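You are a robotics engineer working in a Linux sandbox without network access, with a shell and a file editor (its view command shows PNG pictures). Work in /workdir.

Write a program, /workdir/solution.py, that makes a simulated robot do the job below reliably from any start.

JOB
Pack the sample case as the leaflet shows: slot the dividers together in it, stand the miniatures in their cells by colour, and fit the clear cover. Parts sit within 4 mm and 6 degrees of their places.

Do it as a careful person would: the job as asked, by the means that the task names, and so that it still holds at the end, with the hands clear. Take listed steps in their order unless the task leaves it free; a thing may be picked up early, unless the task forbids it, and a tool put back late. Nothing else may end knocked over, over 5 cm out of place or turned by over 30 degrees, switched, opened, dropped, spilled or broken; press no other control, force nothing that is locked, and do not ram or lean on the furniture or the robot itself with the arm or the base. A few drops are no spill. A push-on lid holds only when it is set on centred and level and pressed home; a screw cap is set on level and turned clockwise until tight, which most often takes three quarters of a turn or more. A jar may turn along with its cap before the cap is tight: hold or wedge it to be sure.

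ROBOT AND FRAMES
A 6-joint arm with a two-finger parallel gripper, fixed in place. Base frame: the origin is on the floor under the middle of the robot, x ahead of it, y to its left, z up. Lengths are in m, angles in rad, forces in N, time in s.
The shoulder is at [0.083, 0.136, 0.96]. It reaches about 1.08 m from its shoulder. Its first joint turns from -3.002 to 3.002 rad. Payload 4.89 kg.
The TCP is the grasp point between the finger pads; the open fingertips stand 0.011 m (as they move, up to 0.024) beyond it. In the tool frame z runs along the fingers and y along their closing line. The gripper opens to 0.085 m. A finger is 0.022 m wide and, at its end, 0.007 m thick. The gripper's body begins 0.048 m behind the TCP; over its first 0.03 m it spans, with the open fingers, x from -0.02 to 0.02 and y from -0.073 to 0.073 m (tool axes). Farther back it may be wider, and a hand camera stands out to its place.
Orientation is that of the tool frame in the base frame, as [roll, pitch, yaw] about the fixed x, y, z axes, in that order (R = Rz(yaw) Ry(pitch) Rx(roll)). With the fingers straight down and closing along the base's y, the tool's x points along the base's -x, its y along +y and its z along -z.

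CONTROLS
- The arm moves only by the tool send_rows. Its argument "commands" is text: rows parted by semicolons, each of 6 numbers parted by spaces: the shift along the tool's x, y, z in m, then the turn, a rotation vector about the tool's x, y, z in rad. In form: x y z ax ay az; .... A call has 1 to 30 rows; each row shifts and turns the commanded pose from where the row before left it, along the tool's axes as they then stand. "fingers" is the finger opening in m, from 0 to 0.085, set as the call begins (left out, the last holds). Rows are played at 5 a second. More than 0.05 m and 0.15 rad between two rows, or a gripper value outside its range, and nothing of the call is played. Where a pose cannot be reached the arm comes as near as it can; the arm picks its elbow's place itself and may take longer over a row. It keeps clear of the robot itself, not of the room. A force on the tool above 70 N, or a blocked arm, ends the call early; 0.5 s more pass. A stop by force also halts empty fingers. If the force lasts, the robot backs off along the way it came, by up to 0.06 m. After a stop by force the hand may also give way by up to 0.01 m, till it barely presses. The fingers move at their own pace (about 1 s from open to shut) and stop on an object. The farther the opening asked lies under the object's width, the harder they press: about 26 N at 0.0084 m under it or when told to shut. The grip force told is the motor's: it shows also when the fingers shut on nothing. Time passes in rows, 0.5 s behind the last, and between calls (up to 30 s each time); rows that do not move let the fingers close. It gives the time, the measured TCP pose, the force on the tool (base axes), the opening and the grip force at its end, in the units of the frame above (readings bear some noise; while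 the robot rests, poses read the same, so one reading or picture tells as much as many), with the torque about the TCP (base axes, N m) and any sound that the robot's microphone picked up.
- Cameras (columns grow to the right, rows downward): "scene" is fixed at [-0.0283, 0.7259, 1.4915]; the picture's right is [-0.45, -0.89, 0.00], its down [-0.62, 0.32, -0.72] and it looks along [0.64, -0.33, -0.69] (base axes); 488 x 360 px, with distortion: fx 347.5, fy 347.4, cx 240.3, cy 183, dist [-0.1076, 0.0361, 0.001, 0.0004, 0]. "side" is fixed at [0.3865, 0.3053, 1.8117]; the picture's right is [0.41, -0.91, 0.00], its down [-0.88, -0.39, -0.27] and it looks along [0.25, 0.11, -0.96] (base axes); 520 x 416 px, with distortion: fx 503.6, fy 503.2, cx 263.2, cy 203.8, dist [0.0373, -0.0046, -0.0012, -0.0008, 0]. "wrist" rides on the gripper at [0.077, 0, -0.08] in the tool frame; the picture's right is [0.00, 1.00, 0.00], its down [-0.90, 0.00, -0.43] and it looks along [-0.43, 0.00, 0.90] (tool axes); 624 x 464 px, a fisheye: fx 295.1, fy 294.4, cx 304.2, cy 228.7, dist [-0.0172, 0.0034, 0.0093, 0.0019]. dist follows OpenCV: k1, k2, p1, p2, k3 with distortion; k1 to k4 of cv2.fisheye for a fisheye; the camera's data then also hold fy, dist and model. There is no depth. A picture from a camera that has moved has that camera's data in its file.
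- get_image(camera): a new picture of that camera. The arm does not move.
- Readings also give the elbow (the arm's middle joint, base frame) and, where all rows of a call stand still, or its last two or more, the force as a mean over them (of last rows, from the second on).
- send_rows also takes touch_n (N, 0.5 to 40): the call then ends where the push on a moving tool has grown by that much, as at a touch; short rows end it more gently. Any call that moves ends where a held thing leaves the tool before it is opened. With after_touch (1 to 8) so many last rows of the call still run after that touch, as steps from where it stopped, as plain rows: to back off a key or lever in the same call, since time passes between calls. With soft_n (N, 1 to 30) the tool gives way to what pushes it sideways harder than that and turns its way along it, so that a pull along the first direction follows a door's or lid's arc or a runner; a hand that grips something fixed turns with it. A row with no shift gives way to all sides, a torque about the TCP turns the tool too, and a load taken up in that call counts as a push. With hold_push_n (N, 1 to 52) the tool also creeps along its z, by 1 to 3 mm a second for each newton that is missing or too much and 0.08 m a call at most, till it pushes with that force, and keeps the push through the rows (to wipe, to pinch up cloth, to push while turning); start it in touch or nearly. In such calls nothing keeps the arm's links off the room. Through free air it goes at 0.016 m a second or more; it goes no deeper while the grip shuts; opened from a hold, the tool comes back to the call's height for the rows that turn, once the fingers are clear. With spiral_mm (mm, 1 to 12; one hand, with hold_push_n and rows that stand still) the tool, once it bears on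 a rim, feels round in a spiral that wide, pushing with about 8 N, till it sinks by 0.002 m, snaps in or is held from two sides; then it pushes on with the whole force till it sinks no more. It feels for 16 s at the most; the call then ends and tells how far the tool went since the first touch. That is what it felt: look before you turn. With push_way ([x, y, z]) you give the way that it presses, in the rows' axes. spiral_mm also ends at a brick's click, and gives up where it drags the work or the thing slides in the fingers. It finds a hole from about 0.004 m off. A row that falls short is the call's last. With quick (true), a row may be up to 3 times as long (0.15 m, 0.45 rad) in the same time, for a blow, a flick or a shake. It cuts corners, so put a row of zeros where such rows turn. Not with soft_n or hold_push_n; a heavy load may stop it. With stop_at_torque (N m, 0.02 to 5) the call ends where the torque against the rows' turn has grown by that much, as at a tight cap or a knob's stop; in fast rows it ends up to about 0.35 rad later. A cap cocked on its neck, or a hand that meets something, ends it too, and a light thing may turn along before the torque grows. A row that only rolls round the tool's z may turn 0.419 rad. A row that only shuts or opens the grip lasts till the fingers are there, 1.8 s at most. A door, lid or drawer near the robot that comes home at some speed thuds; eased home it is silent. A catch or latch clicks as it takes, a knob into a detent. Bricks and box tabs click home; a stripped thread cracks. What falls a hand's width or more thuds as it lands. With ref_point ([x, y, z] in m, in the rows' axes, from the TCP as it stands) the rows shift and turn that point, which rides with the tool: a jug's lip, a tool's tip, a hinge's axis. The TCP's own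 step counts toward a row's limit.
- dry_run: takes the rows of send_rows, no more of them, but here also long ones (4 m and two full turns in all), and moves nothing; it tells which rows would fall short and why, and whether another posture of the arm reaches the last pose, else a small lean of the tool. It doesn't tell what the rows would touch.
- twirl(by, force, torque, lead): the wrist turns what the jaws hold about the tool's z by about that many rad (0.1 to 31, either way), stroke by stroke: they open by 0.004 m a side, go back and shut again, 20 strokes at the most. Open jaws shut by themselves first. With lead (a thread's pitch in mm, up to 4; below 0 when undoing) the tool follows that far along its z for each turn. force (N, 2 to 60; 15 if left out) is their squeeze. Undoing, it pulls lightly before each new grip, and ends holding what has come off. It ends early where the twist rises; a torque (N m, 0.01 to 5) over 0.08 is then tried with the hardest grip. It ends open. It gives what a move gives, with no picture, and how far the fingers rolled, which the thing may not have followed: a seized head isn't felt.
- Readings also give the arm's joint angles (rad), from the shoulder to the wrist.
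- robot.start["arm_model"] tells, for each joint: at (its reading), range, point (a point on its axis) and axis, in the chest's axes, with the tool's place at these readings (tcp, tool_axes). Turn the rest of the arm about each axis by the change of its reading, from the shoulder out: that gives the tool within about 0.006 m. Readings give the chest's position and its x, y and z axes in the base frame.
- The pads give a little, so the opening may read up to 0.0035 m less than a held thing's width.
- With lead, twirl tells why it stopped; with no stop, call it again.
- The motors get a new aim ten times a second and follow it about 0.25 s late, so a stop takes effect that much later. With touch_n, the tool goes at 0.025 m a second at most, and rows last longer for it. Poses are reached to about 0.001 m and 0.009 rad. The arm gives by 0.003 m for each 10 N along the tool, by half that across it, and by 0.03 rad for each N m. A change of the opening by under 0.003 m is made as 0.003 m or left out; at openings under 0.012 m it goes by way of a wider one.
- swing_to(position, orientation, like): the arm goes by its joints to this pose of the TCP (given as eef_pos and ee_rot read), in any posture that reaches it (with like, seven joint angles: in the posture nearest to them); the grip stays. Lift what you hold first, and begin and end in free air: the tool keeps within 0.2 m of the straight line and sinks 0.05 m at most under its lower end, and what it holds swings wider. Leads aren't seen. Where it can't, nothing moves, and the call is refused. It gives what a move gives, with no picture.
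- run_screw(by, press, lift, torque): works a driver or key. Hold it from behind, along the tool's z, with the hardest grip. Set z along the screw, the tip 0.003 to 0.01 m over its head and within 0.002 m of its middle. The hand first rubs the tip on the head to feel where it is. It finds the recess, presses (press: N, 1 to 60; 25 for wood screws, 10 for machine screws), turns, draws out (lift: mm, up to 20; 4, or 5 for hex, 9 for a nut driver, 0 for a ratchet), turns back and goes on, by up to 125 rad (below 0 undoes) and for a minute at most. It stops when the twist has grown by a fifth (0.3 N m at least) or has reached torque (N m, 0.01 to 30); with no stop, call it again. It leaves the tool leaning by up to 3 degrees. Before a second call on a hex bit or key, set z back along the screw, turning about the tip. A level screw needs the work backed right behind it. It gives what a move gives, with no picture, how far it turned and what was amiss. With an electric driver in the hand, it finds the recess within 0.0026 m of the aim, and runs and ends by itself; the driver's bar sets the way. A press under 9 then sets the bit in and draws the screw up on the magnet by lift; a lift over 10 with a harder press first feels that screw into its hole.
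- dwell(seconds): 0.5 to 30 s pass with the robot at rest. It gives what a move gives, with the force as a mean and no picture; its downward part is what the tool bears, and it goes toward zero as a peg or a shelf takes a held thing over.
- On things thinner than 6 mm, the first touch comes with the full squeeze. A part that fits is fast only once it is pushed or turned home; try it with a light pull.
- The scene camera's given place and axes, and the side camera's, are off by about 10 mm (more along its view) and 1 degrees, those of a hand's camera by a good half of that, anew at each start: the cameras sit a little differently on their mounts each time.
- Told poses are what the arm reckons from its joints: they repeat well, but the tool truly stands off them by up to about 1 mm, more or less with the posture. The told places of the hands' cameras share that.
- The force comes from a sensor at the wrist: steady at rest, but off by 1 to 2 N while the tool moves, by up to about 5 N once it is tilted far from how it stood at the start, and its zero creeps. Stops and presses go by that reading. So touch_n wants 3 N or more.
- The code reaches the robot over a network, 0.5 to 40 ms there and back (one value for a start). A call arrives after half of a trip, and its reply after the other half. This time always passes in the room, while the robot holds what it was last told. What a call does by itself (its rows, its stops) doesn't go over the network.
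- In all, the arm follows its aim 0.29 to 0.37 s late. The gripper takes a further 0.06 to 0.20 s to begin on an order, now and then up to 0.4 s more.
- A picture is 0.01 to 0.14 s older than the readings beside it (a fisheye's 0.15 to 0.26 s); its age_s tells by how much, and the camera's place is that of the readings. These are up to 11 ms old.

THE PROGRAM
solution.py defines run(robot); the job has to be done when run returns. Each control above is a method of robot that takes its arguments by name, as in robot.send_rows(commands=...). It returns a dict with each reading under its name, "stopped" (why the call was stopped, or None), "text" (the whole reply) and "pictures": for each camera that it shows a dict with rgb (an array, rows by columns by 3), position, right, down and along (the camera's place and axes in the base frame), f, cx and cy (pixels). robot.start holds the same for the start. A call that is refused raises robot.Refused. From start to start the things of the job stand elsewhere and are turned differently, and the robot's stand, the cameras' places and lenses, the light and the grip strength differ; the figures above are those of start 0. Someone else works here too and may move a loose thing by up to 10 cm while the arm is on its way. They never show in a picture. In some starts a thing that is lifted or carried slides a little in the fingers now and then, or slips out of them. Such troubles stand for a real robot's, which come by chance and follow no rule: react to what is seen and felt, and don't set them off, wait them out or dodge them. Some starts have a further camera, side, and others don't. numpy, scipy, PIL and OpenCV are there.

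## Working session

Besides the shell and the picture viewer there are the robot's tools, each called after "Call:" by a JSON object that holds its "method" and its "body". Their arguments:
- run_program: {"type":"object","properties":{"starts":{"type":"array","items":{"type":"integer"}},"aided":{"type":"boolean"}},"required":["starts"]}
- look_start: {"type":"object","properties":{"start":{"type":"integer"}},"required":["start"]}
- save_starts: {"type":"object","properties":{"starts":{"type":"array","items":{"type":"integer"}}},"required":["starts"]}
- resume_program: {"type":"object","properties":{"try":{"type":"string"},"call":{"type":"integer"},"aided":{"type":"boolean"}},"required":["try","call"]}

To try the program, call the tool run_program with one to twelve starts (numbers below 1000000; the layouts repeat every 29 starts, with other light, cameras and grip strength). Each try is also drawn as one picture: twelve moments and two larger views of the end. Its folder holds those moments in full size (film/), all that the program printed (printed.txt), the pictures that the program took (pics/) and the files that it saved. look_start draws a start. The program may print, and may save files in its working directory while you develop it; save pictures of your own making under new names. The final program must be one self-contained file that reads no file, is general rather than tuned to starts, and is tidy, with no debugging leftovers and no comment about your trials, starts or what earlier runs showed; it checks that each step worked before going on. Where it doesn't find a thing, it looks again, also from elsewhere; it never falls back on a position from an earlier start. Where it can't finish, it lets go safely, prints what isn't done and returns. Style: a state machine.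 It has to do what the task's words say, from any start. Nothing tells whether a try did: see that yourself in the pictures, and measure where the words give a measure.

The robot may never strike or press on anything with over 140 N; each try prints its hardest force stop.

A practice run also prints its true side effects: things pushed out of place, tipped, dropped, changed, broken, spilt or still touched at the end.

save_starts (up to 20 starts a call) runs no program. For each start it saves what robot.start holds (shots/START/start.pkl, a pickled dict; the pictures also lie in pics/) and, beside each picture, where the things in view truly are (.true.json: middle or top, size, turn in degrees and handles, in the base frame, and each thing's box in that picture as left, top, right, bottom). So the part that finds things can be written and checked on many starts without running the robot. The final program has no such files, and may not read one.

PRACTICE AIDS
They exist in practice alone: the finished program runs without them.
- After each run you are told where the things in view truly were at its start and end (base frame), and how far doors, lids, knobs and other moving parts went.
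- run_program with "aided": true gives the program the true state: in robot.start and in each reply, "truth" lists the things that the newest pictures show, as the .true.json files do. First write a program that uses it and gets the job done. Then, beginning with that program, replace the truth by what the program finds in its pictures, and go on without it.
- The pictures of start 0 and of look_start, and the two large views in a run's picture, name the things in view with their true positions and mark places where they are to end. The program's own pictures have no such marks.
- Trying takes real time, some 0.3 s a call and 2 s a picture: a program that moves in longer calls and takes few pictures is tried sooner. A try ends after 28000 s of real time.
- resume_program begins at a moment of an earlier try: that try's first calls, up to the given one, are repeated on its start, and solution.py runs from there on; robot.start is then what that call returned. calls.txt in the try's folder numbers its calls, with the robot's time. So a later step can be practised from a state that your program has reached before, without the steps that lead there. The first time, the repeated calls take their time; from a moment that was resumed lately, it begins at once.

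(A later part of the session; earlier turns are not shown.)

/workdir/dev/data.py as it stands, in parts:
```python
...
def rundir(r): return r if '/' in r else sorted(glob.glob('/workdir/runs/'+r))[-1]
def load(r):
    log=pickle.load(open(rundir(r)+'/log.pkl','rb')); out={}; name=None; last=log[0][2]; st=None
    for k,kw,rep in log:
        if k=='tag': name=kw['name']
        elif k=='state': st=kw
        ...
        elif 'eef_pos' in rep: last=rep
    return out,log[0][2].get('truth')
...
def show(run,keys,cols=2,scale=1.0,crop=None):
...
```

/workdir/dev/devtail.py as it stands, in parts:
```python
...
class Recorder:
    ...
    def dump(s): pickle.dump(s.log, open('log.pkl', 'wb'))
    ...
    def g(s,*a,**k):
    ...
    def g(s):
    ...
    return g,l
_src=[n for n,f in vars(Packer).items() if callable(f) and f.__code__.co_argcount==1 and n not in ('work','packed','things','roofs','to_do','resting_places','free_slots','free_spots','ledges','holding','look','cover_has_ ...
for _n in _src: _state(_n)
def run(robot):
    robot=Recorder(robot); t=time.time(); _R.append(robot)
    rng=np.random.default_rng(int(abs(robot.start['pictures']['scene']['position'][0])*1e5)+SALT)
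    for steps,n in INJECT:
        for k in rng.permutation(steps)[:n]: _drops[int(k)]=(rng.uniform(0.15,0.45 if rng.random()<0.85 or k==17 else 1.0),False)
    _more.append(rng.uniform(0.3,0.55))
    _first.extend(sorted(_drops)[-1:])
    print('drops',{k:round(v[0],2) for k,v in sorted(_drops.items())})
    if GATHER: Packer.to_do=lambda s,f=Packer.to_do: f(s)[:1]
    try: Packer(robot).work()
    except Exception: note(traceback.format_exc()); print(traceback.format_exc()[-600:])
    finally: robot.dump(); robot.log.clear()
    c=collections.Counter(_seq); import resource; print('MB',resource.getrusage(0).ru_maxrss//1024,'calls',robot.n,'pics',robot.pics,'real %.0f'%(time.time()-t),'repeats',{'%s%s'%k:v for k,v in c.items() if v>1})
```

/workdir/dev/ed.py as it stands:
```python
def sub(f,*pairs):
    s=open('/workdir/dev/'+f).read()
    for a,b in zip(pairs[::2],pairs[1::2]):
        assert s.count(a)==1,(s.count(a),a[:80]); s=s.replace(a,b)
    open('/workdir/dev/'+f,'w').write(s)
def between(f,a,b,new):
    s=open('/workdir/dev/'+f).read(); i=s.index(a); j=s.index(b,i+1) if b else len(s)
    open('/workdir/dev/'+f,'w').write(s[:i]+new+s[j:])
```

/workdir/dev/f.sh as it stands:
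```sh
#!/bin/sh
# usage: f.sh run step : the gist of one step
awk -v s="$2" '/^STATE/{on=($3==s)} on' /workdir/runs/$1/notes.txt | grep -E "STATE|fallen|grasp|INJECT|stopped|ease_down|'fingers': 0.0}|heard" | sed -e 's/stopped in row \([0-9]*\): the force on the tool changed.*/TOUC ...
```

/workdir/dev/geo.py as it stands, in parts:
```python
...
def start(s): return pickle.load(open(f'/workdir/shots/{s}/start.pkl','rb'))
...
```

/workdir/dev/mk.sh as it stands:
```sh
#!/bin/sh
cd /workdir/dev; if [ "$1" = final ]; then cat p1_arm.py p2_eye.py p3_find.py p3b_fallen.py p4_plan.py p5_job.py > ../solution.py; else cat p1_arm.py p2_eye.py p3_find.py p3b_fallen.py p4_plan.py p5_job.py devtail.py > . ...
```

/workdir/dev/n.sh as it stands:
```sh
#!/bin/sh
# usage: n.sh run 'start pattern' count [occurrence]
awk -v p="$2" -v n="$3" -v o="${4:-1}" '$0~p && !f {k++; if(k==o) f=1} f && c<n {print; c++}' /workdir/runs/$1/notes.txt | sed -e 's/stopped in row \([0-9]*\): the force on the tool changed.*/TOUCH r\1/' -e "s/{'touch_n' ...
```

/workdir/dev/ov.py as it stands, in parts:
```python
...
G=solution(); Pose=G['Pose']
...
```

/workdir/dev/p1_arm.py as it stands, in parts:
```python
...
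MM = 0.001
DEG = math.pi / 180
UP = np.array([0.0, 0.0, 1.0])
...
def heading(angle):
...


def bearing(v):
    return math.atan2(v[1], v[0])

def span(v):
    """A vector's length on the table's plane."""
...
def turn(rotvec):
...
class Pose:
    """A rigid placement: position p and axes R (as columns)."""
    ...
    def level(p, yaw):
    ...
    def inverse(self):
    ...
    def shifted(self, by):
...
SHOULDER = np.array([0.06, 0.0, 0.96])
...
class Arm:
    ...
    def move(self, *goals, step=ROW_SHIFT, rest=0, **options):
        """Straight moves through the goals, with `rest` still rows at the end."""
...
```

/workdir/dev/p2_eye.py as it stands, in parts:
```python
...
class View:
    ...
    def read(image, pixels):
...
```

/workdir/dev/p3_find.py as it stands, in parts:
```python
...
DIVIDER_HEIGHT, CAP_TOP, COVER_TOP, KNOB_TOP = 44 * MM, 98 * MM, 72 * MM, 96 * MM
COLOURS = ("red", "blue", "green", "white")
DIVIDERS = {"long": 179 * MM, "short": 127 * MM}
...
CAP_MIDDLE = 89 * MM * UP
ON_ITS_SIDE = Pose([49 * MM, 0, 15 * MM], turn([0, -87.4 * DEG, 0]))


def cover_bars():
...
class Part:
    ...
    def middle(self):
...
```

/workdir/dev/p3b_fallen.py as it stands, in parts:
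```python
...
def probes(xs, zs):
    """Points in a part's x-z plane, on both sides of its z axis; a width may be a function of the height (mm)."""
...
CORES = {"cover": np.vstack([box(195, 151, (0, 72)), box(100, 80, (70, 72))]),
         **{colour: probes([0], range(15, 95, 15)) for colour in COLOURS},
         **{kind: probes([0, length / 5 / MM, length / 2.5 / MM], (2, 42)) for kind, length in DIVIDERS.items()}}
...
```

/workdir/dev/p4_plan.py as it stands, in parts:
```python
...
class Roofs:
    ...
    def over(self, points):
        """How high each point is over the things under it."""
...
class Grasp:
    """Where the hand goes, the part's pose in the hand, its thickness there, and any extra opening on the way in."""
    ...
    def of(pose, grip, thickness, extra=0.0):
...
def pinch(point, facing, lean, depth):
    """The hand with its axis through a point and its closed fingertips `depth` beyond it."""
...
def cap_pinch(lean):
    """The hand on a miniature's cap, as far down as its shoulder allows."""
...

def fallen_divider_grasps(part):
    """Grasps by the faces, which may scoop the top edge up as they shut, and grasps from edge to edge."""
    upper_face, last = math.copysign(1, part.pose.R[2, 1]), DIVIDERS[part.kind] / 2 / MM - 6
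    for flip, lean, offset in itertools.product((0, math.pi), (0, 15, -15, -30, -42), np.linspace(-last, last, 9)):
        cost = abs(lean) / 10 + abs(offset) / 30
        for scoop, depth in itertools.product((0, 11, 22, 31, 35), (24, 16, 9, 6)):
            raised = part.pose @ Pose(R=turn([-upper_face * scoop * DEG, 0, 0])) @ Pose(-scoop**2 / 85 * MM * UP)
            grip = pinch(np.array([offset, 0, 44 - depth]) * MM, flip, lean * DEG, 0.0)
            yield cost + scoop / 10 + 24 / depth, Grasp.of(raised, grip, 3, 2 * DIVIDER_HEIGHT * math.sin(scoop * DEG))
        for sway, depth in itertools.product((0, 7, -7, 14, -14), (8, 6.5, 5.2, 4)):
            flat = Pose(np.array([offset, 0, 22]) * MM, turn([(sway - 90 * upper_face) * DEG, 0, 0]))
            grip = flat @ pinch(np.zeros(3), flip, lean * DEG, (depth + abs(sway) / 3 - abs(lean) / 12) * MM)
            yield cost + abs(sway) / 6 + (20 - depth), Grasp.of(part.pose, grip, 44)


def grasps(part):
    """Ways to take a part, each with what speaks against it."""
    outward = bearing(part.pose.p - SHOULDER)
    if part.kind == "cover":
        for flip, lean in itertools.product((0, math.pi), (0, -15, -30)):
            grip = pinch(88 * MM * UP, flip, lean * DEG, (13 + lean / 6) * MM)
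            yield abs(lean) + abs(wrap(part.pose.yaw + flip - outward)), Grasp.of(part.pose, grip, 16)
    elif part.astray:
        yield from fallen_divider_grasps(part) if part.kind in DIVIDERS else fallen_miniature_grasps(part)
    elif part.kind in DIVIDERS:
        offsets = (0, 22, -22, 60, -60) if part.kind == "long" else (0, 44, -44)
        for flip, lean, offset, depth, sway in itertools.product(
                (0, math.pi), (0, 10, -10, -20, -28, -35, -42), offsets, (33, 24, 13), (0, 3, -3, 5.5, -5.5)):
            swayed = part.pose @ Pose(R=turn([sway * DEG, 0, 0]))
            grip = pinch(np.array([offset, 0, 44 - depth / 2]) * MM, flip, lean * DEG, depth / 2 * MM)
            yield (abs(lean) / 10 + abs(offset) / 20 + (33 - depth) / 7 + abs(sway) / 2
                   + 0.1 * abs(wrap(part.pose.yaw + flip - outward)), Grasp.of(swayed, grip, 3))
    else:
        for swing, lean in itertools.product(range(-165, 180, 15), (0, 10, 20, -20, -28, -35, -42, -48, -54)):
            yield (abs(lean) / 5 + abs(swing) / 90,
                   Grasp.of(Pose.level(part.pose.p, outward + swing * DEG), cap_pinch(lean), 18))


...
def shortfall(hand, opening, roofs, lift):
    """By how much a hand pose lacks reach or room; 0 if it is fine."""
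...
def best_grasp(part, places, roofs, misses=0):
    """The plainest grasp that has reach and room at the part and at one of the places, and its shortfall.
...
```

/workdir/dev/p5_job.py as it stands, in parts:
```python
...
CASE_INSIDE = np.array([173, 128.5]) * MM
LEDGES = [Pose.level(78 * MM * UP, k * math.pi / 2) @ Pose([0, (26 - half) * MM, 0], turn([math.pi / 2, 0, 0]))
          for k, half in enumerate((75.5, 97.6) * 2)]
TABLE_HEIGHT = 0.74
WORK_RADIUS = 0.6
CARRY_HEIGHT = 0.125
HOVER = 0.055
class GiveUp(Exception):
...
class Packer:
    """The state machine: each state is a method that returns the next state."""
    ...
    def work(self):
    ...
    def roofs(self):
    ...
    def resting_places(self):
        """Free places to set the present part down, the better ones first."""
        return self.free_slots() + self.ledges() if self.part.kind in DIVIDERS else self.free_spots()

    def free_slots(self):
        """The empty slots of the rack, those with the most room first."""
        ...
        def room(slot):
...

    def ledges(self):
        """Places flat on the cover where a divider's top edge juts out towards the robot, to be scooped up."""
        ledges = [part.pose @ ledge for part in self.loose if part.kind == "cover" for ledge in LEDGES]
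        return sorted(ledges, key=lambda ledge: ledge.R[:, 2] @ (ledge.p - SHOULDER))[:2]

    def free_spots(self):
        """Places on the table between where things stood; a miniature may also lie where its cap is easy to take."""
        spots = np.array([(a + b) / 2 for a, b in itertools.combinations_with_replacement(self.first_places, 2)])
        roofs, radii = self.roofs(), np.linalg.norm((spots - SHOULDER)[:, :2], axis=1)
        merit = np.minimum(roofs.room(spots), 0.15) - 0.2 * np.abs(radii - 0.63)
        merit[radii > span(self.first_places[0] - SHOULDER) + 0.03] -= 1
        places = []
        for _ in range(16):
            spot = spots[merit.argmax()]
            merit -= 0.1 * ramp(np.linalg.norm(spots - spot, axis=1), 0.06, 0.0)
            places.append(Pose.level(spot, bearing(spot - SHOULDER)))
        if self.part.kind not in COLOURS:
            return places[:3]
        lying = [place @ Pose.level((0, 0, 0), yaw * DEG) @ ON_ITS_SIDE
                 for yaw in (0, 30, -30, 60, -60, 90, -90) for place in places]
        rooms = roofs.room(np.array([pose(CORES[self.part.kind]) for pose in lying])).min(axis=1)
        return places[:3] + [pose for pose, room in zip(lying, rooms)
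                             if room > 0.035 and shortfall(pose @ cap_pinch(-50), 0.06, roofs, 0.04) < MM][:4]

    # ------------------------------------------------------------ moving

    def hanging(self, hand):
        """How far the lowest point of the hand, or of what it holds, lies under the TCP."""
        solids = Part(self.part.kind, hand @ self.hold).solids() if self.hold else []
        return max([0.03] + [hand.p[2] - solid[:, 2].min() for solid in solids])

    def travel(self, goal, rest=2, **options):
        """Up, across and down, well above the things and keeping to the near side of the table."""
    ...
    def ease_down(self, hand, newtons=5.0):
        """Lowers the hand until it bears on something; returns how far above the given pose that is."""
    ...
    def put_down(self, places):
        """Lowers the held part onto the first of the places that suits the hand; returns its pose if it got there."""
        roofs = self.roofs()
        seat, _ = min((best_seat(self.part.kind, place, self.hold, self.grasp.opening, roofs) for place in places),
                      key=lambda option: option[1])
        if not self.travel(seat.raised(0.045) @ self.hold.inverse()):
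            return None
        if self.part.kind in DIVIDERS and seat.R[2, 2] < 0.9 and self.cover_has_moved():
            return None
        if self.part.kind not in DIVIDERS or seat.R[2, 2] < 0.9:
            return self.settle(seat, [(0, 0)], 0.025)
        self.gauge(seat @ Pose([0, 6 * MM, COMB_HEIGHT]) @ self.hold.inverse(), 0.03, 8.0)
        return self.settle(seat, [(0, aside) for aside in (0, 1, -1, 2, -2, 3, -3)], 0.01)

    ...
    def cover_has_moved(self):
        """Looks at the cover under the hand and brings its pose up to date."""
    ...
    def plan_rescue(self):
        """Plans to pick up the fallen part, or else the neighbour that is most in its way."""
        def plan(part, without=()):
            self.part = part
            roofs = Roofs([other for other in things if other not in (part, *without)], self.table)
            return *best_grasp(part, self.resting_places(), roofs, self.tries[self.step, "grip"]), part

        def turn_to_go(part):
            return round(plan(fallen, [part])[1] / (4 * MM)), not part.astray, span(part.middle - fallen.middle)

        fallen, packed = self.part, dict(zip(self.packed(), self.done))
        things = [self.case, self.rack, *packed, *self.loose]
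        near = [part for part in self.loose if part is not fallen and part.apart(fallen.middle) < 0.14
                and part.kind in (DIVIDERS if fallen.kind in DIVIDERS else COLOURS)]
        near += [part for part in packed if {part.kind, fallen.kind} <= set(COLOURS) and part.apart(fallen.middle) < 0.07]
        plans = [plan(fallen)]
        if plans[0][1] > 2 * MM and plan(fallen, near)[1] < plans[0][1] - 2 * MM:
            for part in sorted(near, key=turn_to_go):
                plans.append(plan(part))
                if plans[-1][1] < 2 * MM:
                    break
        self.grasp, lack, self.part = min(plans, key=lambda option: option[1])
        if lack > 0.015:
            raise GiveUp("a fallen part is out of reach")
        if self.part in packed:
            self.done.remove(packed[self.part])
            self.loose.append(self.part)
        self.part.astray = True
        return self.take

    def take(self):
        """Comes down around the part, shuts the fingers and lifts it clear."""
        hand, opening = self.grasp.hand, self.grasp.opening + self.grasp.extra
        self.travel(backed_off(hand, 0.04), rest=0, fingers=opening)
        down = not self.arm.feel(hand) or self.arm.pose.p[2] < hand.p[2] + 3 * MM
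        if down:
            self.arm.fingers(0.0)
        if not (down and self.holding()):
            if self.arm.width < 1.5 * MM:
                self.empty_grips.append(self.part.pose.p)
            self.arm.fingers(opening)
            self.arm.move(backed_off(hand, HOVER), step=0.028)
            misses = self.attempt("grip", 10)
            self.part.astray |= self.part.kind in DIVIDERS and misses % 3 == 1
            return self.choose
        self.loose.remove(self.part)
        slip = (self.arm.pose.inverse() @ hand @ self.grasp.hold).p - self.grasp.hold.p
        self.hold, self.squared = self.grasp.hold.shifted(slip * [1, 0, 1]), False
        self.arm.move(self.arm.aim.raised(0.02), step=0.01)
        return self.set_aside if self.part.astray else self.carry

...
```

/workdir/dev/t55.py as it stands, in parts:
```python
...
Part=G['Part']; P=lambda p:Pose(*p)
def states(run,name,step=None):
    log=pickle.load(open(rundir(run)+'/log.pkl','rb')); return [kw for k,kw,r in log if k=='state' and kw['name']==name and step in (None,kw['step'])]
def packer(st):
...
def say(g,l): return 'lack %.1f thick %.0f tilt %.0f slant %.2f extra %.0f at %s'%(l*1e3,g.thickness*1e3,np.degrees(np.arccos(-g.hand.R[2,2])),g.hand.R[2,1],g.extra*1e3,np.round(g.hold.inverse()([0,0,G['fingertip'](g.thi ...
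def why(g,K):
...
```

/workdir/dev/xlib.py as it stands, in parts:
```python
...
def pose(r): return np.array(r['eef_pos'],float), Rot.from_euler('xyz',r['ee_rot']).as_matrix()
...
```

View /workdir/tmp/a.png

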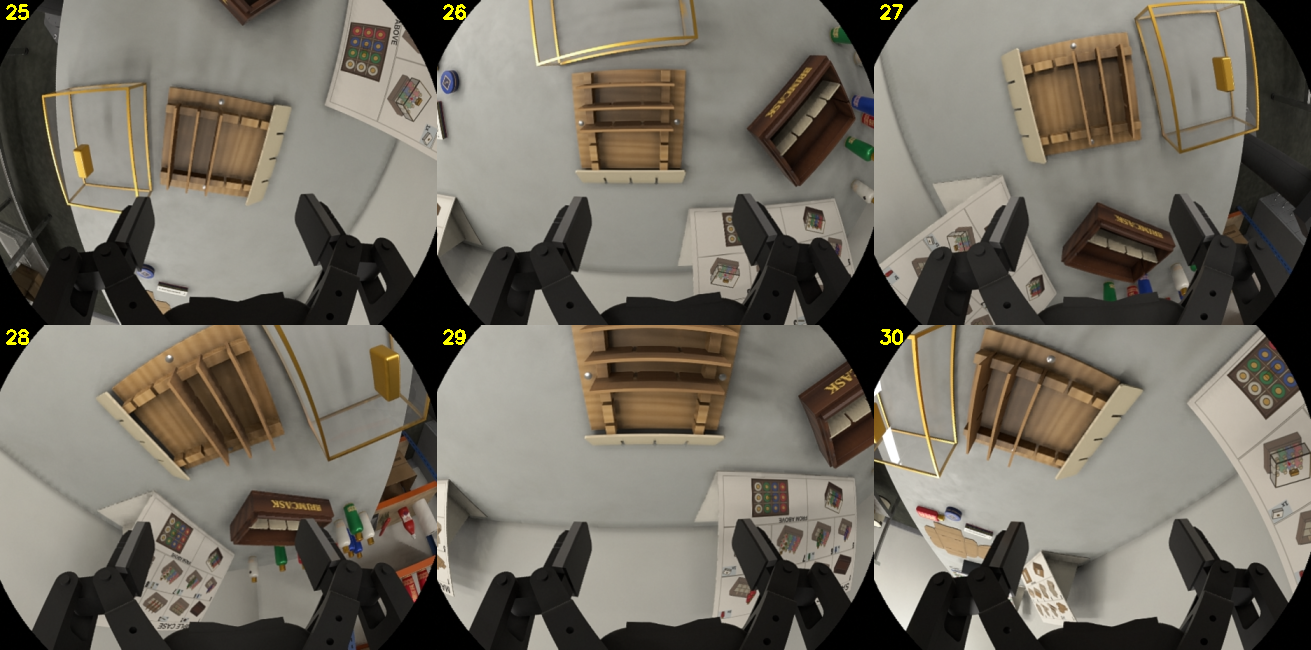

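```bash
cd /workdir/dev; for f in p1_arm p2_eye p3_find p3b_fallen p4_plan p5_job; do cp $f.py ../tmp/${f}_v032.py; done; cat > e.py <<'EOF'
from ed import *
between('p4_plan.py','def fallen_divider_grasps(part):','def grasps(part):','''def fallen_divider_grasps(part):
    """Grasps by the faces, which may scoop the upper edge up as they shut, and grasps from edge to edge."""
    upper_face, last = math.copysign(1, part.pose.R[2, 1]), DIVIDERS[part.kind] / 2 / MM - 6
    edge_up = UPSIDE_DOWN if part.pose.R[2, 2] < -0.2 else Pose()
    for flip, lean, offset in itertools.product((0, math.pi), (0, 15, -15, -30, -42, -52), np.linspace(-last, last, 9)):
        cost = abs(lean) / 10 + abs(offset) / 30
        for scoop, depth in itertools.product((0, 11, 22, 31, 35), (24, 16, 9, 6)):
            raised = (part.pose @ edge_up @ Pose(R=turn([-upper_face * scoop * DEG, 0, 0]))
                      @ Pose(-scoop**2 / 85 * MM * UP) @ edge_up)
            grip = edge_up @ pinch(np.array([offset, 0, 44 - depth]) * MM, flip, lean * DEG, 0.0)
            yield cost + scoop / 10 + 24 / depth, Grasp.of(raised, grip, 3, 2 * DIVIDER_HEIGHT * math.sin(scoop * DEG))
        for sway, depth in itertools.product((0, 7, -7, 14, -14), (8, 6.5, 5.2, 4)):
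            flat = Pose(np.array([offset, 0, 22]) * MM, turn([(sway - 90 * upper_face) * DEG, 0, 0]))
            grip = flat @ pinch(np.zeros(3), flip, lean * DEG, (depth + abs(sway) / 3 - abs(lean) / 12) * MM)
            yield cost + abs(sway) / 6 + (20 - depth), Grasp.of(part.pose, grip, 44)


''')
sub('p3_find.py','''ON_ITS_SIDE = Pose([49 * MM, 0, 15 * MM], turn([0, -87.4 * DEG, 0]))
''','''ON_ITS_SIDE = Pose([49 * MM, 0, 15 * MM], turn([0, -87.4 * DEG, 0]))
UPSIDE_DOWN = Pose(DIVIDER_HEIGHT * UP, turn([0, math.pi, 0]))
''')
sub('p5_job.py','''TABLE_HEIGHT = 0.74
''','''# How a part is laid down when it can't be set upright in one go, and where the hand needs room to take it up again.
LAYING = {**{colour: (ON_ITS_SIDE, ON_ITS_SIDE @ cap_pinch(-50)) for colour in COLOURS},
          **{kind: (Pose([0, 20 * MM, MM], turn([30 * DEG, 0, 0])) @ UPSIDE_DOWN, pinch(5 * MM * UP, 0.0, 0.0, 0.0))
             for kind in DIVIDERS}}
TABLE_HEIGHT = 0.74
''','''        return self.free_slots() + self.ledges() if self.part.kind in DIVIDERS else self.free_spots()
''','''        upright = self.free_slots() + self.ledges() if self.part.kind in DIVIDERS else self.free_spots()[:3]
        return upright + (self.lying_places() if self.part.kind in LAYING else [])
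''','''        if self.part.kind in DIVIDERS and seat.R[2, 2] < 0.9 and self.cover_has_moved():''','''        if self.part.kind in DIVIDERS and abs(seat.R[2, 2]) < 0.1 and self.cover_has_moved():''',
'''        """Places on the table between where things stood; a miniature may also lie where its cap is easy to take."""''','''        """Places on the table between where things stood, the roomier ones first."""''')
between('p5_job.py','        if self.part.kind not in COLOURS:\n            return places[:3]','    # ------------------------------------------------------------ moving','''        return places

    def lying_places(self):
        """Poses on the table in which the present part has room, and so has the hand that takes it up again."""
        roofs, (laid, hand) = self.roofs(), LAYING[self.part.kind]
        spots = [spot @ Pose.level((0, 0, 0), yaw * DEG)
                 for yaw, spot in itertools.product((0, 30, -30, 60, -60, 90, -90), self.free_spots())]
        rooms = roofs.room(np.array([(spot @ laid)(CORES[self.part.kind]) for spot in spots])).min(axis=1)
        return [spot @ laid for spot, room in zip(spots, rooms)
                if room > 0.035 and shortfall(spot @ hand, 0.06, roofs, 0.04) < MM][:8]

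''')
sub('devtail.py',"'free_spots',","'free_spots','lying_places',")
EOF
python3 e.py; ./mk.sh; cat > t67.py <<'EOF'
from t55 import *
import glob,os
def full(run,st):
    K=packer(st); S=states(run,'choose')[0]; K.first_places=[S['case'][0]]+[p[0] for k,p,a in S['loose'] if k not in('long','short')]; return K
st=states('032_start85','plan_rescue')[0]; K=full('032_start85',st); rel=K.rack.pose.inverse()@K.part.pose
print(np.round(rel.p*1e3),rel.R)
t=time.time(); pl=K.resting_places(); g,l=G['best_grasp'](K.part,pl,K.roofs()); print(say(g,l),len(pl),'%.1fs'%(time.time()-t)); why(g,K)
if not os.path.exists('/workdir/tmp/layouts.pkl'):
    L={}
    for d in sorted(glob.glob('/workdir/runs/03[12]_*')+glob.glob('/workdir/runs/030_*')+glob.glob('/workdir/runs/029_*')):
        n=int(d.split('start')[1])%29
        if n not in L: L[n]=states(d,'choose')[0]
    pickle.dump(L,open('/workdir/tmp/layouts.pkl','wb'))
L=pickle.load(open('/workdir/tmp/layouts.pkl','rb'))
for n,S in sorted(L.items()):
    K=packer(dict(S,part=S['case'],step=0)); K.first_places=[S['case'][0]]+[p[0] for k,p,a in S['loose'] if k not in('long','short')]
    far=max((p for p in K.loose if p.kind=='long'),key=lambda p:np.linalg.norm(p.pose.p[:2])); K.part=far
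    base=Pose(K.rack.pose.p,K.rack.pose.R)
    far.pose=max((r@rel for r in G['turned_alike']('rack',base)),key=lambda p:np.linalg.norm(p.p[:2])); far.astray=True
    t=time.time(); pl=K.resting_places(); g,l=G['best_grasp'](K.part,pl,K.roofs()); print(n,len(K.lying_places()),say(g,l),'%.1fs'%(time.time()-t))
EOF
python3 t67.py
```

```text
2010 ../solution.py
[  0. -74.  28.] [[-1.   -0.   -0.01]
 [ 0.01  0.63 -0.78]
 [ 0.01 -0.78 -0.63]]
lack 0.0 thick 3 tilt 20 slant -0.35 extra 45 at [ 0. -0. 16.] 12 4.4s
      open 61 worst 2.0 at [-11.  39.  18.] roof 6 short 0.0      open 7 worst 12.0 at [-11.  12.  24.] roof -0 short 0.0 seat [1585. 1585.  582.  595.    0.    7.    0.    7.    0.    0.    0.    0.]
0 0 lack 113.3 thick 44 tilt 62 slant 0.63 extra 0 at [-83.   1.  22.] 4.2s
1 0 lack 113.3 thick 44 tilt 62 slant 0.63 extra 0 at [-83.   1.  22.] 4.7s
2 0 lack 113.3 thick 44 tilt 62 slant 0.63 extra 0 at [-83.   1.  22.] 4.9s
3 0 lack 113.3 thick 44 tilt 62 slant 0.63 extra 0 at [-83.   1.  22.] 4.6s
4 0 lack 113.3 thick 44 tilt 62 slant 0.63 extra 0 at [-83.   1.  22.] 4.9s
5 0 lack 114.7 thick 44 tilt 57 slant 0.42 extra 0 at [-16.   3.  23.] 5.1s
6 2 lack 0.0 thick 3 tilt 16 slant -0.28 extra 50 at [ 0. -0.  9.] 4.7s
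7 3 lack 0.0 thick 3 tilt 20 slant -0.35 extra 45 at [-21.   0.   6.] 3.8s
8 4 lack 0.0 thick 3 tilt 16 slant -0.28 extra 50 at [ 0. -0.  9.] 4.3s
9 0 lack 11.9 thick 44 tilt 57 slant 0.42 extra 0 at [-82.   1.  22.] 4.5s
10 0 lack 103.3 thick 44 tilt 57 slant 0.42 extra 0 at [-80.   3.  23.] 5.1s
11 8 lack 0.0 thick 3 tilt 20 slant -0.35 extra 45 at [ 0. -0.  6.] 4.1s
12 0 lack 17.9 thick 44 tilt 59 slant 0.53 extra 0 at [41. -0. 22.] 5.1s
13 2 lack 0.0 thick 3 tilt 20 slant -0.35 extra 45 at [ 0. -0.  6.] 4.0s
14 7 lack 0.0 thick 3 tilt 16 slant -0.28 extra 50 at [ 0. -0.  9.] 4.8s
15 1 lack 0.0 thick 3 tilt 20 slant -0.35 extra 45 at [-21.   0.   6.] 3.8s
16 1 lack 0.0 thick 3 tilt 22 slant -0.28 extra 50 at [-83.   0.   9.] 4.1s
17 0 lack 113.3 thick 44 tilt 62 slant 0.63 extra 0 at [-83.   1.  22.] 4.1s
18 0 lack 113.3 thick 44 tilt 62 slant 0.63 extra 0 at [-83.   1.  22.] 4.6s
19 0 lack 17.0 thick 44 tilt 39 slant 0.42 extra 0 at [-82.   3.  23.] 5.2s
20 1 lack 0.0 thick 3 tilt 22 slant -0.28 extra 50 at [-83.   0.   9.] 4.8s
22 0 lack 16.6 thick 44 tilt 39 slant 0.42 extra 0 at [-82.   3.  23.] 5.6s
23 3 lack 0.0 thick 3 tilt 16 slant -0.28 extra 50 at [ 0. -0.  9.] 5.3s
24 1 lack 0.0 thick 3 tilt 16 slant -0.28 extra 50 at [ 0. -0.  9.] 4.7s
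25 0 lack 10.2 thick 44 tilt 57 slant 0.42 extra 0 at [-82.   1.  22.] 4.6s
26 0 lack 113.3 thick 44 tilt 62 slant 0.63 extra 0 at [-83.   1.  22.] 4.8s
27 8 lack 0.0 thick 3 tilt 20 slant -0.35 extra 45 at [ 0. -0.  6.] 4.3s
28 8 lack 0.0 thick 3 tilt 16 slant -0.28 extra 50 at [ 0. -0.  9.] 4.7s
```

```bash
cd /workdir/dev; cp ../tmp/p5_job_v032.py p5_job.py; cat > e.py <<'EOF'
from ed import *
between('p5_job.py','LEDGES = [','TABLE_HEIGHT = 0.74','''# Places for a divider at each side of the cover's top: flat with its top edge jutting out, to be scooped up by it,
# or else leaning upside down, to sink flat when it is let go.
COVER_SIDES = [Pose.level(COVER_TOP * UP, k * math.pi / 2) @ Pose([0, -half * MM, 0])
               for k, half in enumerate((75.5, 97.6) * 2)]
JUTTING = Pose([0, 26 * MM, 6 * MM], turn([90 * DEG, 0, 0]))
LEANING = Pose([0, 14 * MM, 4 * MM], turn([-28 * DEG, 0, 0])) @ UPSIDE_DOWN
''')
between('p5_job.py','    def ledges(self):','    def free_spots(self):','''    def ledges(self):
        """Places on the cover for a divider that can't be set upright in one go, those nearer the robot first."""
        sides = sorted((part.pose @ side for part in self.loose if part.kind == "cover" for side in COVER_SIDES),
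                       key=lambda side: side.R[:, 1] @ (SHOULDER - side.p))
        return [side @ JUTTING for side in sides[:2]] + [side @ LEANING for side in sides]

''')
sub('devtail.py',"'lying_places',","")
EOF
python3 e.py; ./mk.sh; sed -i 's/len(K.lying_places())/len(pl)/' t67.py; python3 t67.py
```

```text
2007 ../solution.py
[  0. -74.  28.] [[-1.   -0.   -0.01]
 [ 0.01  0.63 -0.78]
 [ 0.01 -0.78 -0.63]]
lack 0.0 thick 3 tilt 20 slant -0.35 extra 45 at [ 0. -0. 16.] 8 4.7s
      open 61 worst 2.0 at [-11.  39.  18.] roof 6 short 0.0      open 7 worst 12.0 at [-11.  12.  24.] roof -0 short 0.0 seat [1585. 1585.  582.  595.    0.    0.    0.    0.]
0 7 lack 0.0 thick 3 tilt 20 slant -0.35 extra 45 at [ 0. -0.  6.] 4.1s
1 7 lack 0.0 thick 3 tilt 16 slant -0.28 extra 50 at [ 0. -0.  9.] 4.8s
2 7 lack 0.0 thick 3 tilt 16 slant -0.28 extra 50 at [ 0. -0.  9.] 5.1s
3 7 lack 0.0 thick 3 tilt 20 slant -0.35 extra 45 at [ 0. -0.  6.] 4.2s
4 7 lack 0.0 thick 3 tilt 16 slant -0.28 extra 50 at [ 0. -0.  9.] 5.1s
5 7 lack 0.0 thick 3 tilt 16 slant -0.28 extra 50 at [ 0. -0.  9.] 5.4s
6 7 lack 0.0 thick 3 tilt 16 slant -0.28 extra 50 at [ 0. -0.  9.] 4.9s
7 7 lack 0.0 thick 3 tilt 20 slant -0.35 extra 45 at [-21.   0.   6.] 4.0s
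8 7 lack 0.0 thick 3 tilt 16 slant -0.28 extra 50 at [ 0. -0.  9.] 4.5s
9 7 lack 0.0 thick 3 tilt 16 slant -0.28 extra 50 at [ 0. -0.  9.] 4.8s
10 7 lack 0.0 thick 3 tilt 16 slant -0.28 extra 50 at [ 0. -0.  9.] 5.1s
11 7 lack 0.0 thick 3 tilt 20 slant -0.35 extra 45 at [ 0. -0.  6.] 4.2s
12 7 lack 0.0 thick 3 tilt 16 slant -0.28 extra 50 at [ 0. -0.  9.] 5.8s
13 7 lack 0.0 thick 3 tilt 20 slant -0.35 extra 45 at [ 0. -0.  6.] 4.1s
14 7 lack 0.0 thick 3 tilt 16 slant -0.28 extra 50 at [ 0. -0.  9.] 5.0s
15 7 lack 0.0 thick 3 tilt 20 slant -0.35 extra 45 at [-21.   0.   6.] 3.8s
16 7 lack 0.0 thick 3 tilt 20 slant -0.35 extra 45 at [-21.   0.   6.] 3.8s
17 7 lack 0.0 thick 3 tilt 20 slant -0.35 extra 45 at [ 0. -0.  6.] 4.1s
18 7 lack 0.0 thick 3 tilt 16 slant -0.28 extra 50 at [ 0. -0.  9.] 4.5s
19 7 lack 0.0 thick 3 tilt 16 slant -0.28 extra 50 at [ 0. -0.  9.] 5.2s
20 8 lack 0.0 thick 3 tilt 20 slant -0.35 extra 45 at [ 0. -0.  6.] 4.2s
22 7 lack 0.0 thick 3 tilt 16 slant -0.28 extra 50 at [ 0. -0.  9.] 5.2s
23 7 lack 0.0 thick 3 tilt 16 slant -0.28 extra 50 at [ 0. -0.  9.] 4.8s
24 7 lack 0.0 thick 3 tilt 16 slant -0.28 extra 50 at [ 0. -0.  9.] 4.6s
25 7 lack 0.0 thick 3 tilt 16 slant -0.28 extra 50 at [ 0. -0.  9.] 4.6s
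26 7 lack 0.0 thick 3 tilt 16 slant -0.28 extra 50 at [ 0. -0.  9.] 4.6s
27 7 lack 0.0 thick 3 tilt 20 slant -0.35 extra 45 at [ 0. -0.  6.] 4.1s
28 7 lack 0.0 thick 3 tilt 16 slant -0.28 extra 50 at [ 0. -0.  9.] 4.6s
```

```bash
cd /workdir/dev; cat > e.py <<'EOF'
from ed import *
sub('devtail.py','''    try: Packer(robot).work()
''','''    try: (_resumed(robot) if robot.start['clock']>1 else Packer(robot)).work()
''','''def run(robot):
''','''RESUME=''
def _resumed(robot):
    import base64
    st,first,scene=pickle.loads(base64.b64decode(RESUME)); P=lambda p:p and Pose(*p)
    robot.start=dict(robot.start,pictures={'scene':scene}); K=Packer(robot)
    K.mount=P(st['mount']); K.case=Part('case',P(st['case'])); K.rack=Part('rack',P(st['rack'])); K.done=st['done']; K.loose=[Part(k,P(p),a) for k,p,a in st['loose']]; K.middle[2]=st['table']; K.step=st['step']; K.first_places=first; K.lost_at=[K.arm.pose.p]
    def once(): del K.survey; return K.choose
    K.survey=once; return K
def run(robot):
''',"    rng=np.random.default_rng(int(abs(robot.start['pictures']['scene']['position'][0])*1e5)+SALT)","    rng=np.random.default_rng(int(abs(robot.start['pictures']['scene']['position'][0])*1e5)+SALT if robot.start['clock']<1 else 0)")
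EOF
python3 e.py; cat > res.py <<'EOF'
# usage: res.py run step nth : embeds the state of that 'choose' in the dev build, prints the call to resume from
from t55 import *
import base64,re,os
log=pickle.load(open(rundir(sys.argv[1])+'/log.pkl','rb')); n=0; found=[]; S=None
for k,kw,r in log[1:]:
    if k=='state' and kw['name']=='choose':
        S=S or kw
        if kw['step']==int(sys.argv[2]): found.append((n,kw))
    elif k not in('state','tag'): n+=1
n,st=found[int(sys.argv[3])]; first=[S['case'][0]]+[p[0] for k,p,a in S['loose'] if k not in('long','short')]
sc={k:v for k,v in log[0][2]['pictures']['scene'].items() if k in('position','along')}
s=open('devtail.py').read(); s=re.sub(r"(?m)^RESUME=.*","RESUME='%s'"%base64.b64encode(pickle.dumps((st,first,sc))).decode(),s); open('devtail.py','w').write(s); os.system('./mk.sh'); print('call',n)
EOF
python3 res.py 032_start85 1 0; sed -i 's/^STOP=.*/STOP=3/' devtail.py; ./mk.sh; sed -n 66,70p ../runs/032_start85/calls.txt | cut -c1-150
```

```text
2015 ../solution.py
call 67
2015 ../solution.py
66 115.2 s send_rows
67 116.7 s send_rows
68 123.4 s send_rows
69 124.6 s send_rows
70 124.7 s get_image
```

Call:
{"method": "resume_program", "body": {"try": "032_start85", "call": 67}}

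```text
start 85: the program ran to its end; ended at 415 s after 97 calls; force stops 0; side effects: none; picture: runs/033_start85/film.png
truly, at the start (base frame, m): sample case middle [0.682, 0.493, 0.767], turned -175.0 degrees; long divider middle [0.94, 0.304, 0.768], turned -45.0 degrees; long divider middle [0.962, 0.325, 0.768], turned -45.0 degrees; short divider middle [0.877, 0.24, 0.768], turned -45.0 degrees; short divider middle [0.898, 0.262, 0.768], turned -45.0 degrees; short divider middle [0.919, 0.283, 0.768], turned -45.0 degrees; red miniature middle [0.44, 0.679, 0.789], turned -64.0 degrees; red miniature middle [0.305, 0.658, 0.789], turned -139.0 degrees; red miniature middle [0.501, 0.638, 0.789], turned 60.0 degrees; blue miniature middle [0.38, 0.54, 0.789], turned -153.0 degrees; blue miniature middle [0.304, 0.557, 0.789], turned -85.0 degrees; blue miniature middle [0.523, 0.572, 0.789], turned -62.0 degrees; green miniature middle [0.352, 0.716, 0.789], turned 7.0 degrees; green miniature middle [0.58, 0.651, 0.789], turned -107.0 degrees; green miniature middle [0.506, 0.418, 0.789], turned -64.0 degrees; white miniature middle [0.588, 0.817, 0.789], turned 157.0 degrees
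truly, at the end (base frame, m): sample case middle [0.683, 0.493, 0.767], turned -175.0 degrees; long divider middle [0.685, 0.472, 0.77], turned 5.0 degrees; long divider middle [0.996, 0.36, 0.741], turned -45.0 degrees; short divider middle [0.877, 0.24, 0.768], turned -45.0 degrees; short divider middle [0.898, 0.262, 0.768], turned -45.0 degrees; short divider middle [0.919, 0.283, 0.768], turned -45.0 degrees; red miniature middle [0.44, 0.679, 0.789], turned -64.0 degrees; red miniature middle [0.305, 0.658, 0.789], turned -139.0 degrees; red miniature middle [0.501, 0.638, 0.789], turned 60.0 degrees; blue miniature middle [0.38, 0.54, 0.789], turned -153.0 degrees; blue miniature middle [0.304, 0.557, 0.789], turned -85.0 degrees; blue miniature middle [0.523, 0.572, 0.789], turned -62.0 degrees; green miniature middle [0.352, 0.716, 0.789], turned 7.0 degrees; green miniature middle [0.58, 0.651, 0.789], turned -107.0 degrees; green miniature middle [0.506, 0.418, 0.789], turned -64.0 degrees; white miniature middle [0.588, 0.817, 0.789], turned 157.0 degrees
drops {}
Cannot finish: a fallen part is out of reach
Not in place: long divider, short divider, short divider, short divider, red miniature, red miniature, red miniature, blue miniature, blue miniature, blue miniature, green miniature, green miniature, green miniature, white miniature, white miniature, white miniature, cover
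MB 329 calls 97 pics 36 real 232 repeats {'choose1': 5, 'size_up_divider1': 6, 'plan_rescue1': 5, 'take1': 4}
```

```bash
cd /workdir/dev; ./f.sh 033_start85 1; ./n.sh 033_start85 'STATE take 1' 9; python3 - <<'EOF'
from data import *
P,_=load('033_start85'); ks=list(P); show('033_start85',[ks[i] for i in (6,12,13,18,24,30)],3,0.7)
EOF
```

```text
@choose @size_up_divider  fallen long 0.68 [983. 347. 754.] tilt 128
@size_up_divider  fallen long 0.68 [983. 347. 755.] tilt 129
@plan_rescue  grasp lack 0.0 thick 3 tilt 20 phi 180 slant 0.34 extra 45 at [ 0. -0. 16.]
@take  #28 t206 1 {'fingers': 0.0} [986.5 349.8 781.8] F [-0.11 0.42 0.93] w7.9 
@choose @size_up_divider  fallen long 0.88 [996. 360. 741.] tilt 90
@plan_rescue  grasp lack 13.3 thick 44 tilt 31 phi 96 slant -0.12 extra 0 at [-83. 1. 22.]
 grasp lack 13.3 thick 44 tilt 31 phi 96 slant -0.12 extra 0 at [-83. 1. 22.]
@take  #45 t261 9 t5.0 [928.9 423.8 767.8] F [-0.9 1. -0.6] w53.6 TOUCH r9
@choose @size_up_divider  fallen long 0.85 [996. 360. 741.] tilt 92
@plan_rescue  grasp lack 14.7 thick 44 tilt 30 phi 96 slant -0.09 extra 0 at [-83. 1. 22.]
 grasp lack 14.7 thick 44 tilt 30 phi 96 slant -0.09 extra 0 at [-83. 1. 22.]
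@take  #63 t313 9 t5.0 [928.2 425.1 765.9] F [-1.4 1.5 -0.2] w53.6 TOUCH r9
@choose @size_up_divider  fallen long 0.86 [996. 360. 742.] tilt 91
@plan_rescue  grasp lack 11.2 thick 44 tilt 30 phi 96 slant -0.10 extra 0 at [-83. 1. 22.]
 grasp lack 11.2 thick 44 tilt 30 phi 96 slant -0.10 extra 0 at [-83. 1. 22.]
@take  #81 t365 9 t5.0 [928.6 424.3 767.2] F [-1.9 1.3 0.2] w53.6 TOUCH r9
@choose @size_up_divider  fallen long 0.86 [996. 360. 741.] tilt 92
@plan_rescue  grasp lack 15.9 thick 44 tilt 42 phi 95 slant -0.08 extra 0 at [83. -0. 22.]
 grasp lack 15.9 thick 44 tilt 42 phi 95 slant -0.08 extra 0 at [83. -0. 22.]
STATE take 1 long
 #26 t202 12 {'fingers': 0.06132335059208476} [976. 339.4 817.6] F [-0.6 0. -1.2] w61.2 
 #27 t204 9 t5.0 [985.8 349.3 778.8] F [-0.1 -0.2 -0.7] w61.2 
 #28 t206 1 {'fingers': 0.0} [986.5 349.8 781.8] F [-0.11 0.42 0.93] w7.9 
 #29 t208 1 {'fingers': 0.06132335059208476} [986.4 349.8 781.4] F [-0.62 -0.13 -0.68] w61.2 
 #30 t209 2 [971.4 336.2 828.6] F [-0.6 0.3 -1.3] w61.2 
STATE choose 1 long
STATE size_up_divider 1 long
 #31 t213 18 {'fingers': 0.085} [888.9 319.7 949.7] F [-0.13 0.12 -0.17] w85.1 
```

View /workdir/tmp/a.png

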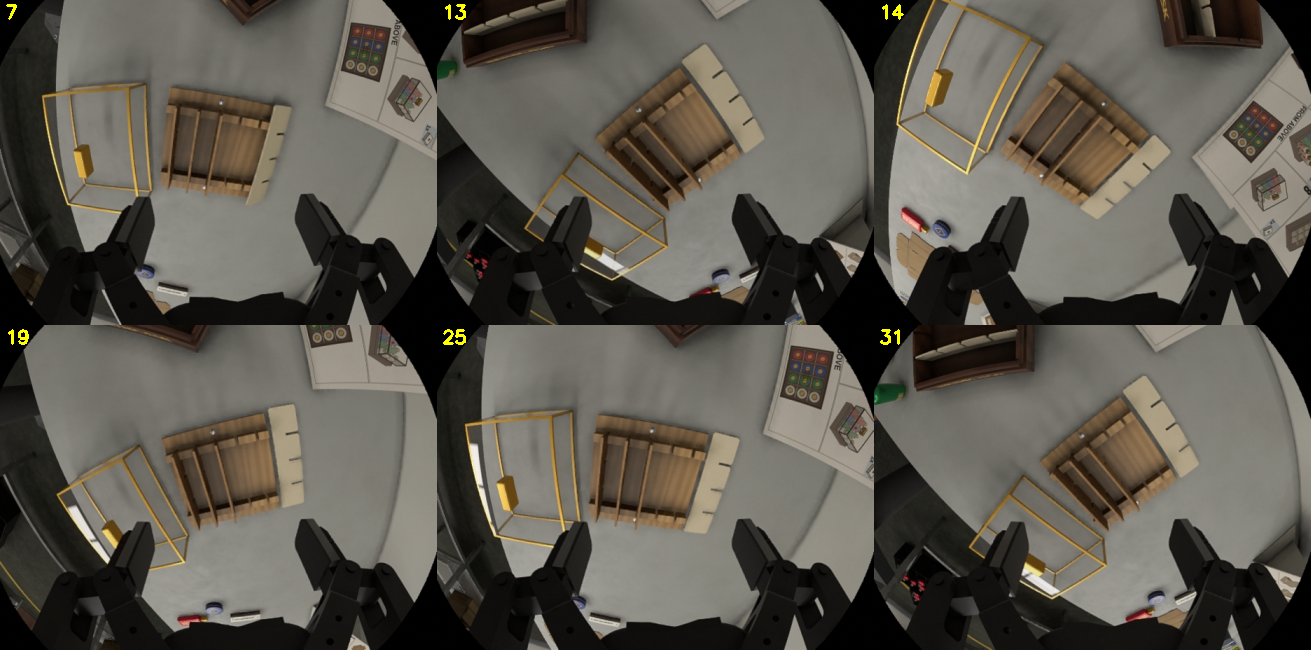

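```bash
cd /workdir/dev; cat >> p4_plan.py <<'EOF'


def best_drag(part, places, roofs, goal):
    """Where shut fingers press on a divider, and how they then move, to make it easier to take; and the shortfall."""
    def bother(shift):
        face = part.pose(probes(np.linspace(0, DIVIDERS[part.kind] / 2 / MM, 5), (8, 36)))
        if min(roofs.over(face + share * shift).min() for share in (0.5, 1)) < min(roofs.over(face).min(), 0) - 2 * MM:
            return math.inf
        moved = Part(part.kind, part.pose.shifted(shift), True)
        return best_grasp(moved, places, roofs)[1] + 0.02 * span(moved.middle - goal)

    shift = min((0.055 * heading(part.pose.yaw + k * math.pi / 4) for k in range(8)), key=bother)
    hands = [pinch(part.middle + along * part.pose.R[:, 0], bearing(part.middle - SHOULDER), lean * DEG, 0.0)
             for along in (0, 0.025, -0.025, 0.05, -0.05) for lean in (0, -20, -35, -50)]
    lacks = [max(shortfall(hand.shifted(0.014 * UP + share * shift), 0.0, roofs, 0.04) for share in (0, 0.5, 1))
             for hand in hands]
    return hands[np.argmin(lacks)], shift, min(lacks)
EOF
cat > e.py <<'EOF'
from ed import *
sub('p5_job.py','''        self.grasp, lack, self.part = min(plans, key=lambda option: option[1])
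        if lack > 0.015:
''','''        self.grasp, lack, self.part = min(plans, key=lambda option: option[1])
        if fallen.kind in DIVIDERS and lack > (5 * MM if abs(fallen.pose.R[2, 1]) > 0.95 else 0.015):
            self.part = fallen
            return self.drag
        if lack > 0.015:
''','''    def take(self):
''','''    def drag(self):
        """Slides a fallen divider that the fingers can't get around by pressing on it with their tips."""
        hand, shift, lack = best_drag(self.part, self.resting_places(), self.roofs(), self.case.pose.p)
        if lack > 0.01:
            raise GiveUp("a fallen divider is out of reach")
        self.travel(hand.raised(0.04), fingers=0.0)
        self.ease_down(hand, 6.0)
        self.arm.move(self.arm.aim.shifted(shift), step=5 * MM)
        self.arm.move(self.arm.aim.raised(HOVER), step=0.028)
        self.part.pose = self.part.pose.shifted(shift)
        return self.size_up_divider

    def take(self):
''')
EOF
python3 e.py; ./mk.sh; cat > t68.py <<'EOF'
from t55 import *
st=states('033_start85','plan_rescue')[-1]; K=packer(st); t=time.time()
h,s,l=G['best_drag'](K.part,K.resting_places(),K.roofs(),K.case.pose.p); print(h.p,h.R[:,2],s,l,time.time()-t)
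K.part.pose=K.part.pose.shifted(s); g,l=G['best_grasp'](K.part,K.resting_places(),K.roofs()); print(say(g,l),G['posture'](g.hand)); why(g,K)
EOF
python3 t68.py
```

```text
2047 ../solution.py
[0.96 0.4  0.77] [ 0.  0. -1.] [-0.04  0.04  0.  ] 0.4583944884037063 5.976701021194458
lack 8.2 thick 44 tilt 30 slant -0.08 extra 0 at [83. -1. 22.] (np.float64(0.803953212021508), 0.4868345999332129, -1.8959197740097573)
      open 53 worst -6.6 at [-11.  34.  20.] roof -0 short 7.6      open 48 worst -7.2 at [-11.  32.  21.] roof -0 short 8.2 seat [690. 690.  72.   0.  11.   5. 888.  84.]
```

```bash
cd /workdir/dev; cat > e.py <<'EOF'
from ed import *
sub('p4_plan.py','''            grip = flat @ pinch(np.zeros(3), flip, lean * DEG, (depth + abs(sway) / 3 - abs(lean) / 12) * MM)
''','''            corner = 11 * math.tan(abs(lean) * DEG)
            grip = flat @ pinch(np.zeros(3), flip, lean * DEG, (depth + abs(sway) / 3 - corner * 4 / depth) * MM)
''','''    hands = [pinch(part.middle + along * part.pose.R[:, 0], bearing(part.middle - SHOULDER), lean * DEG, 0.0)
             for along in (0, 0.025, -0.025, 0.05, -0.05) for lean in (0, -20, -35, -50)]
''','''    hands = [pinch(part.middle + along * MM * part.pose.R[:, 0], facing * DEG, lean * DEG, 0.0) for along, lean, facing
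             in itertools.product((0, 25, -25, 50, -50), (0, 15, -15, -30, -45), range(0, 360, 20))]
''')
EOF
python3 e.py; ./mk.sh; python3 t68.py
```

```text
2048 ../solution.py
[0.98 0.36 0.76] [ 0.47 -0.17 -0.87] [-0.04  0.04  0.  ] 0.0 7.376858234405518
lack 4.5 thick 44 tilt 42 slant -0.08 extra 0 at [88.  5. 21.] (np.float64(0.802784494992856), 0.540424327702513, -1.876553091532929)
      open 53 worst -3.0 at [-11.  34.  20.] roof -0 short 4.0      open 48 worst -3.5 at [-11.  32.  21.] roof -0 short 4.5 seat [675. 675. 328.   0. 167. 154. 163. 150.]
```

Call:
{"method": "resume_program", "body": {"try": "032_start85", "call": 67}}

```text
start 85: the program ran to its end; ended at 1012 s after 279 calls; force stops 0; side effects: none; picture: runs/034_start85/film.png
truly, at the start (base frame, m): sample case middle [0.682, 0.493, 0.767], turned -175.0 degrees; long divider middle [0.94, 0.304, 0.768], turned -45.0 degrees; long divider middle [0.962, 0.325, 0.768], turned -45.0 degrees; short divider middle [0.877, 0.24, 0.768], turned -45.0 degrees; short divider middle [0.898, 0.262, 0.768], turned -45.0 degrees; short divider middle [0.919, 0.283, 0.768], turned -45.0 degrees; red miniature middle [0.44, 0.679, 0.789], turned -64.0 degrees; red miniature middle [0.305, 0.658, 0.789], turned -139.0 degrees; red miniature middle [0.501, 0.638, 0.789], turned 60.0 degrees; blue miniature middle [0.38, 0.54, 0.789], turned -153.0 degrees; blue miniature middle [0.304, 0.557, 0.789], turned -85.0 degrees; blue miniature middle [0.523, 0.572, 0.789], turned -62.0 degrees; green miniature middle [0.352, 0.716, 0.789], turned 7.0 degrees; green miniature middle [0.58, 0.651, 0.789], turned -107.0 degrees; green miniature middle [0.506, 0.418, 0.789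], turned -64.0 degrees; white miniature middle [0.588, 0.817, 0.789], turned 157.0 degrees
truly, at the end (base frame, m): sample case middle [0.683, 0.493, 0.767], turned -175.0 degrees; long divider middle [0.685, 0.472, 0.77], turned 5.0 degrees; long divider middle [0.849, 0.525, 0.741], turned -47.0 degrees; short divider middle [0.877, 0.24, 0.768], turned -45.0 degrees; short divider middle [0.898, 0.262, 0.768], turned -45.0 degrees; short divider middle [0.919, 0.283, 0.768], turned -45.0 degrees; red miniature middle [0.44, 0.679, 0.789], turned -64.0 degrees; red miniature middle [0.305, 0.658, 0.789], turned -139.0 degrees; red miniature middle [0.501, 0.638, 0.789], turned 60.0 degrees; blue miniature middle [0.38, 0.54, 0.789], turned -153.0 degrees; blue miniature middle [0.304, 0.557, 0.789], turned -85.0 degrees; blue miniature middle [0.523, 0.572, 0.789], turned -62.0 degrees; green miniature middle [0.352, 0.716, 0.789], turned 7.0 degrees; green miniature middle [0.58, 0.651, 0.789], turned -107.0 degrees; green miniature middle [0.506, 0.418, 0.789], turned -64.0 degrees; white miniature middle [0.588, 0.817, 0.789], turned 157.0 degrees
drops {}
Cannot finish: too many tries to pick up what has fallen
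Not in place: long divider, short divider, short divider, short divider, red miniature, red miniature, red miniature, blue miniature, blue miniature, blue miniature, green miniature, green miniature, green miniature, white miniature, white miniature, white miniature, cover
MB 395 calls 279 pics 96 real 710 repeats {'choose1': 5, 'size_up_divider1': 17, 'plan_rescue1': 15, 'take1': 4, 'drag1': 11}
```

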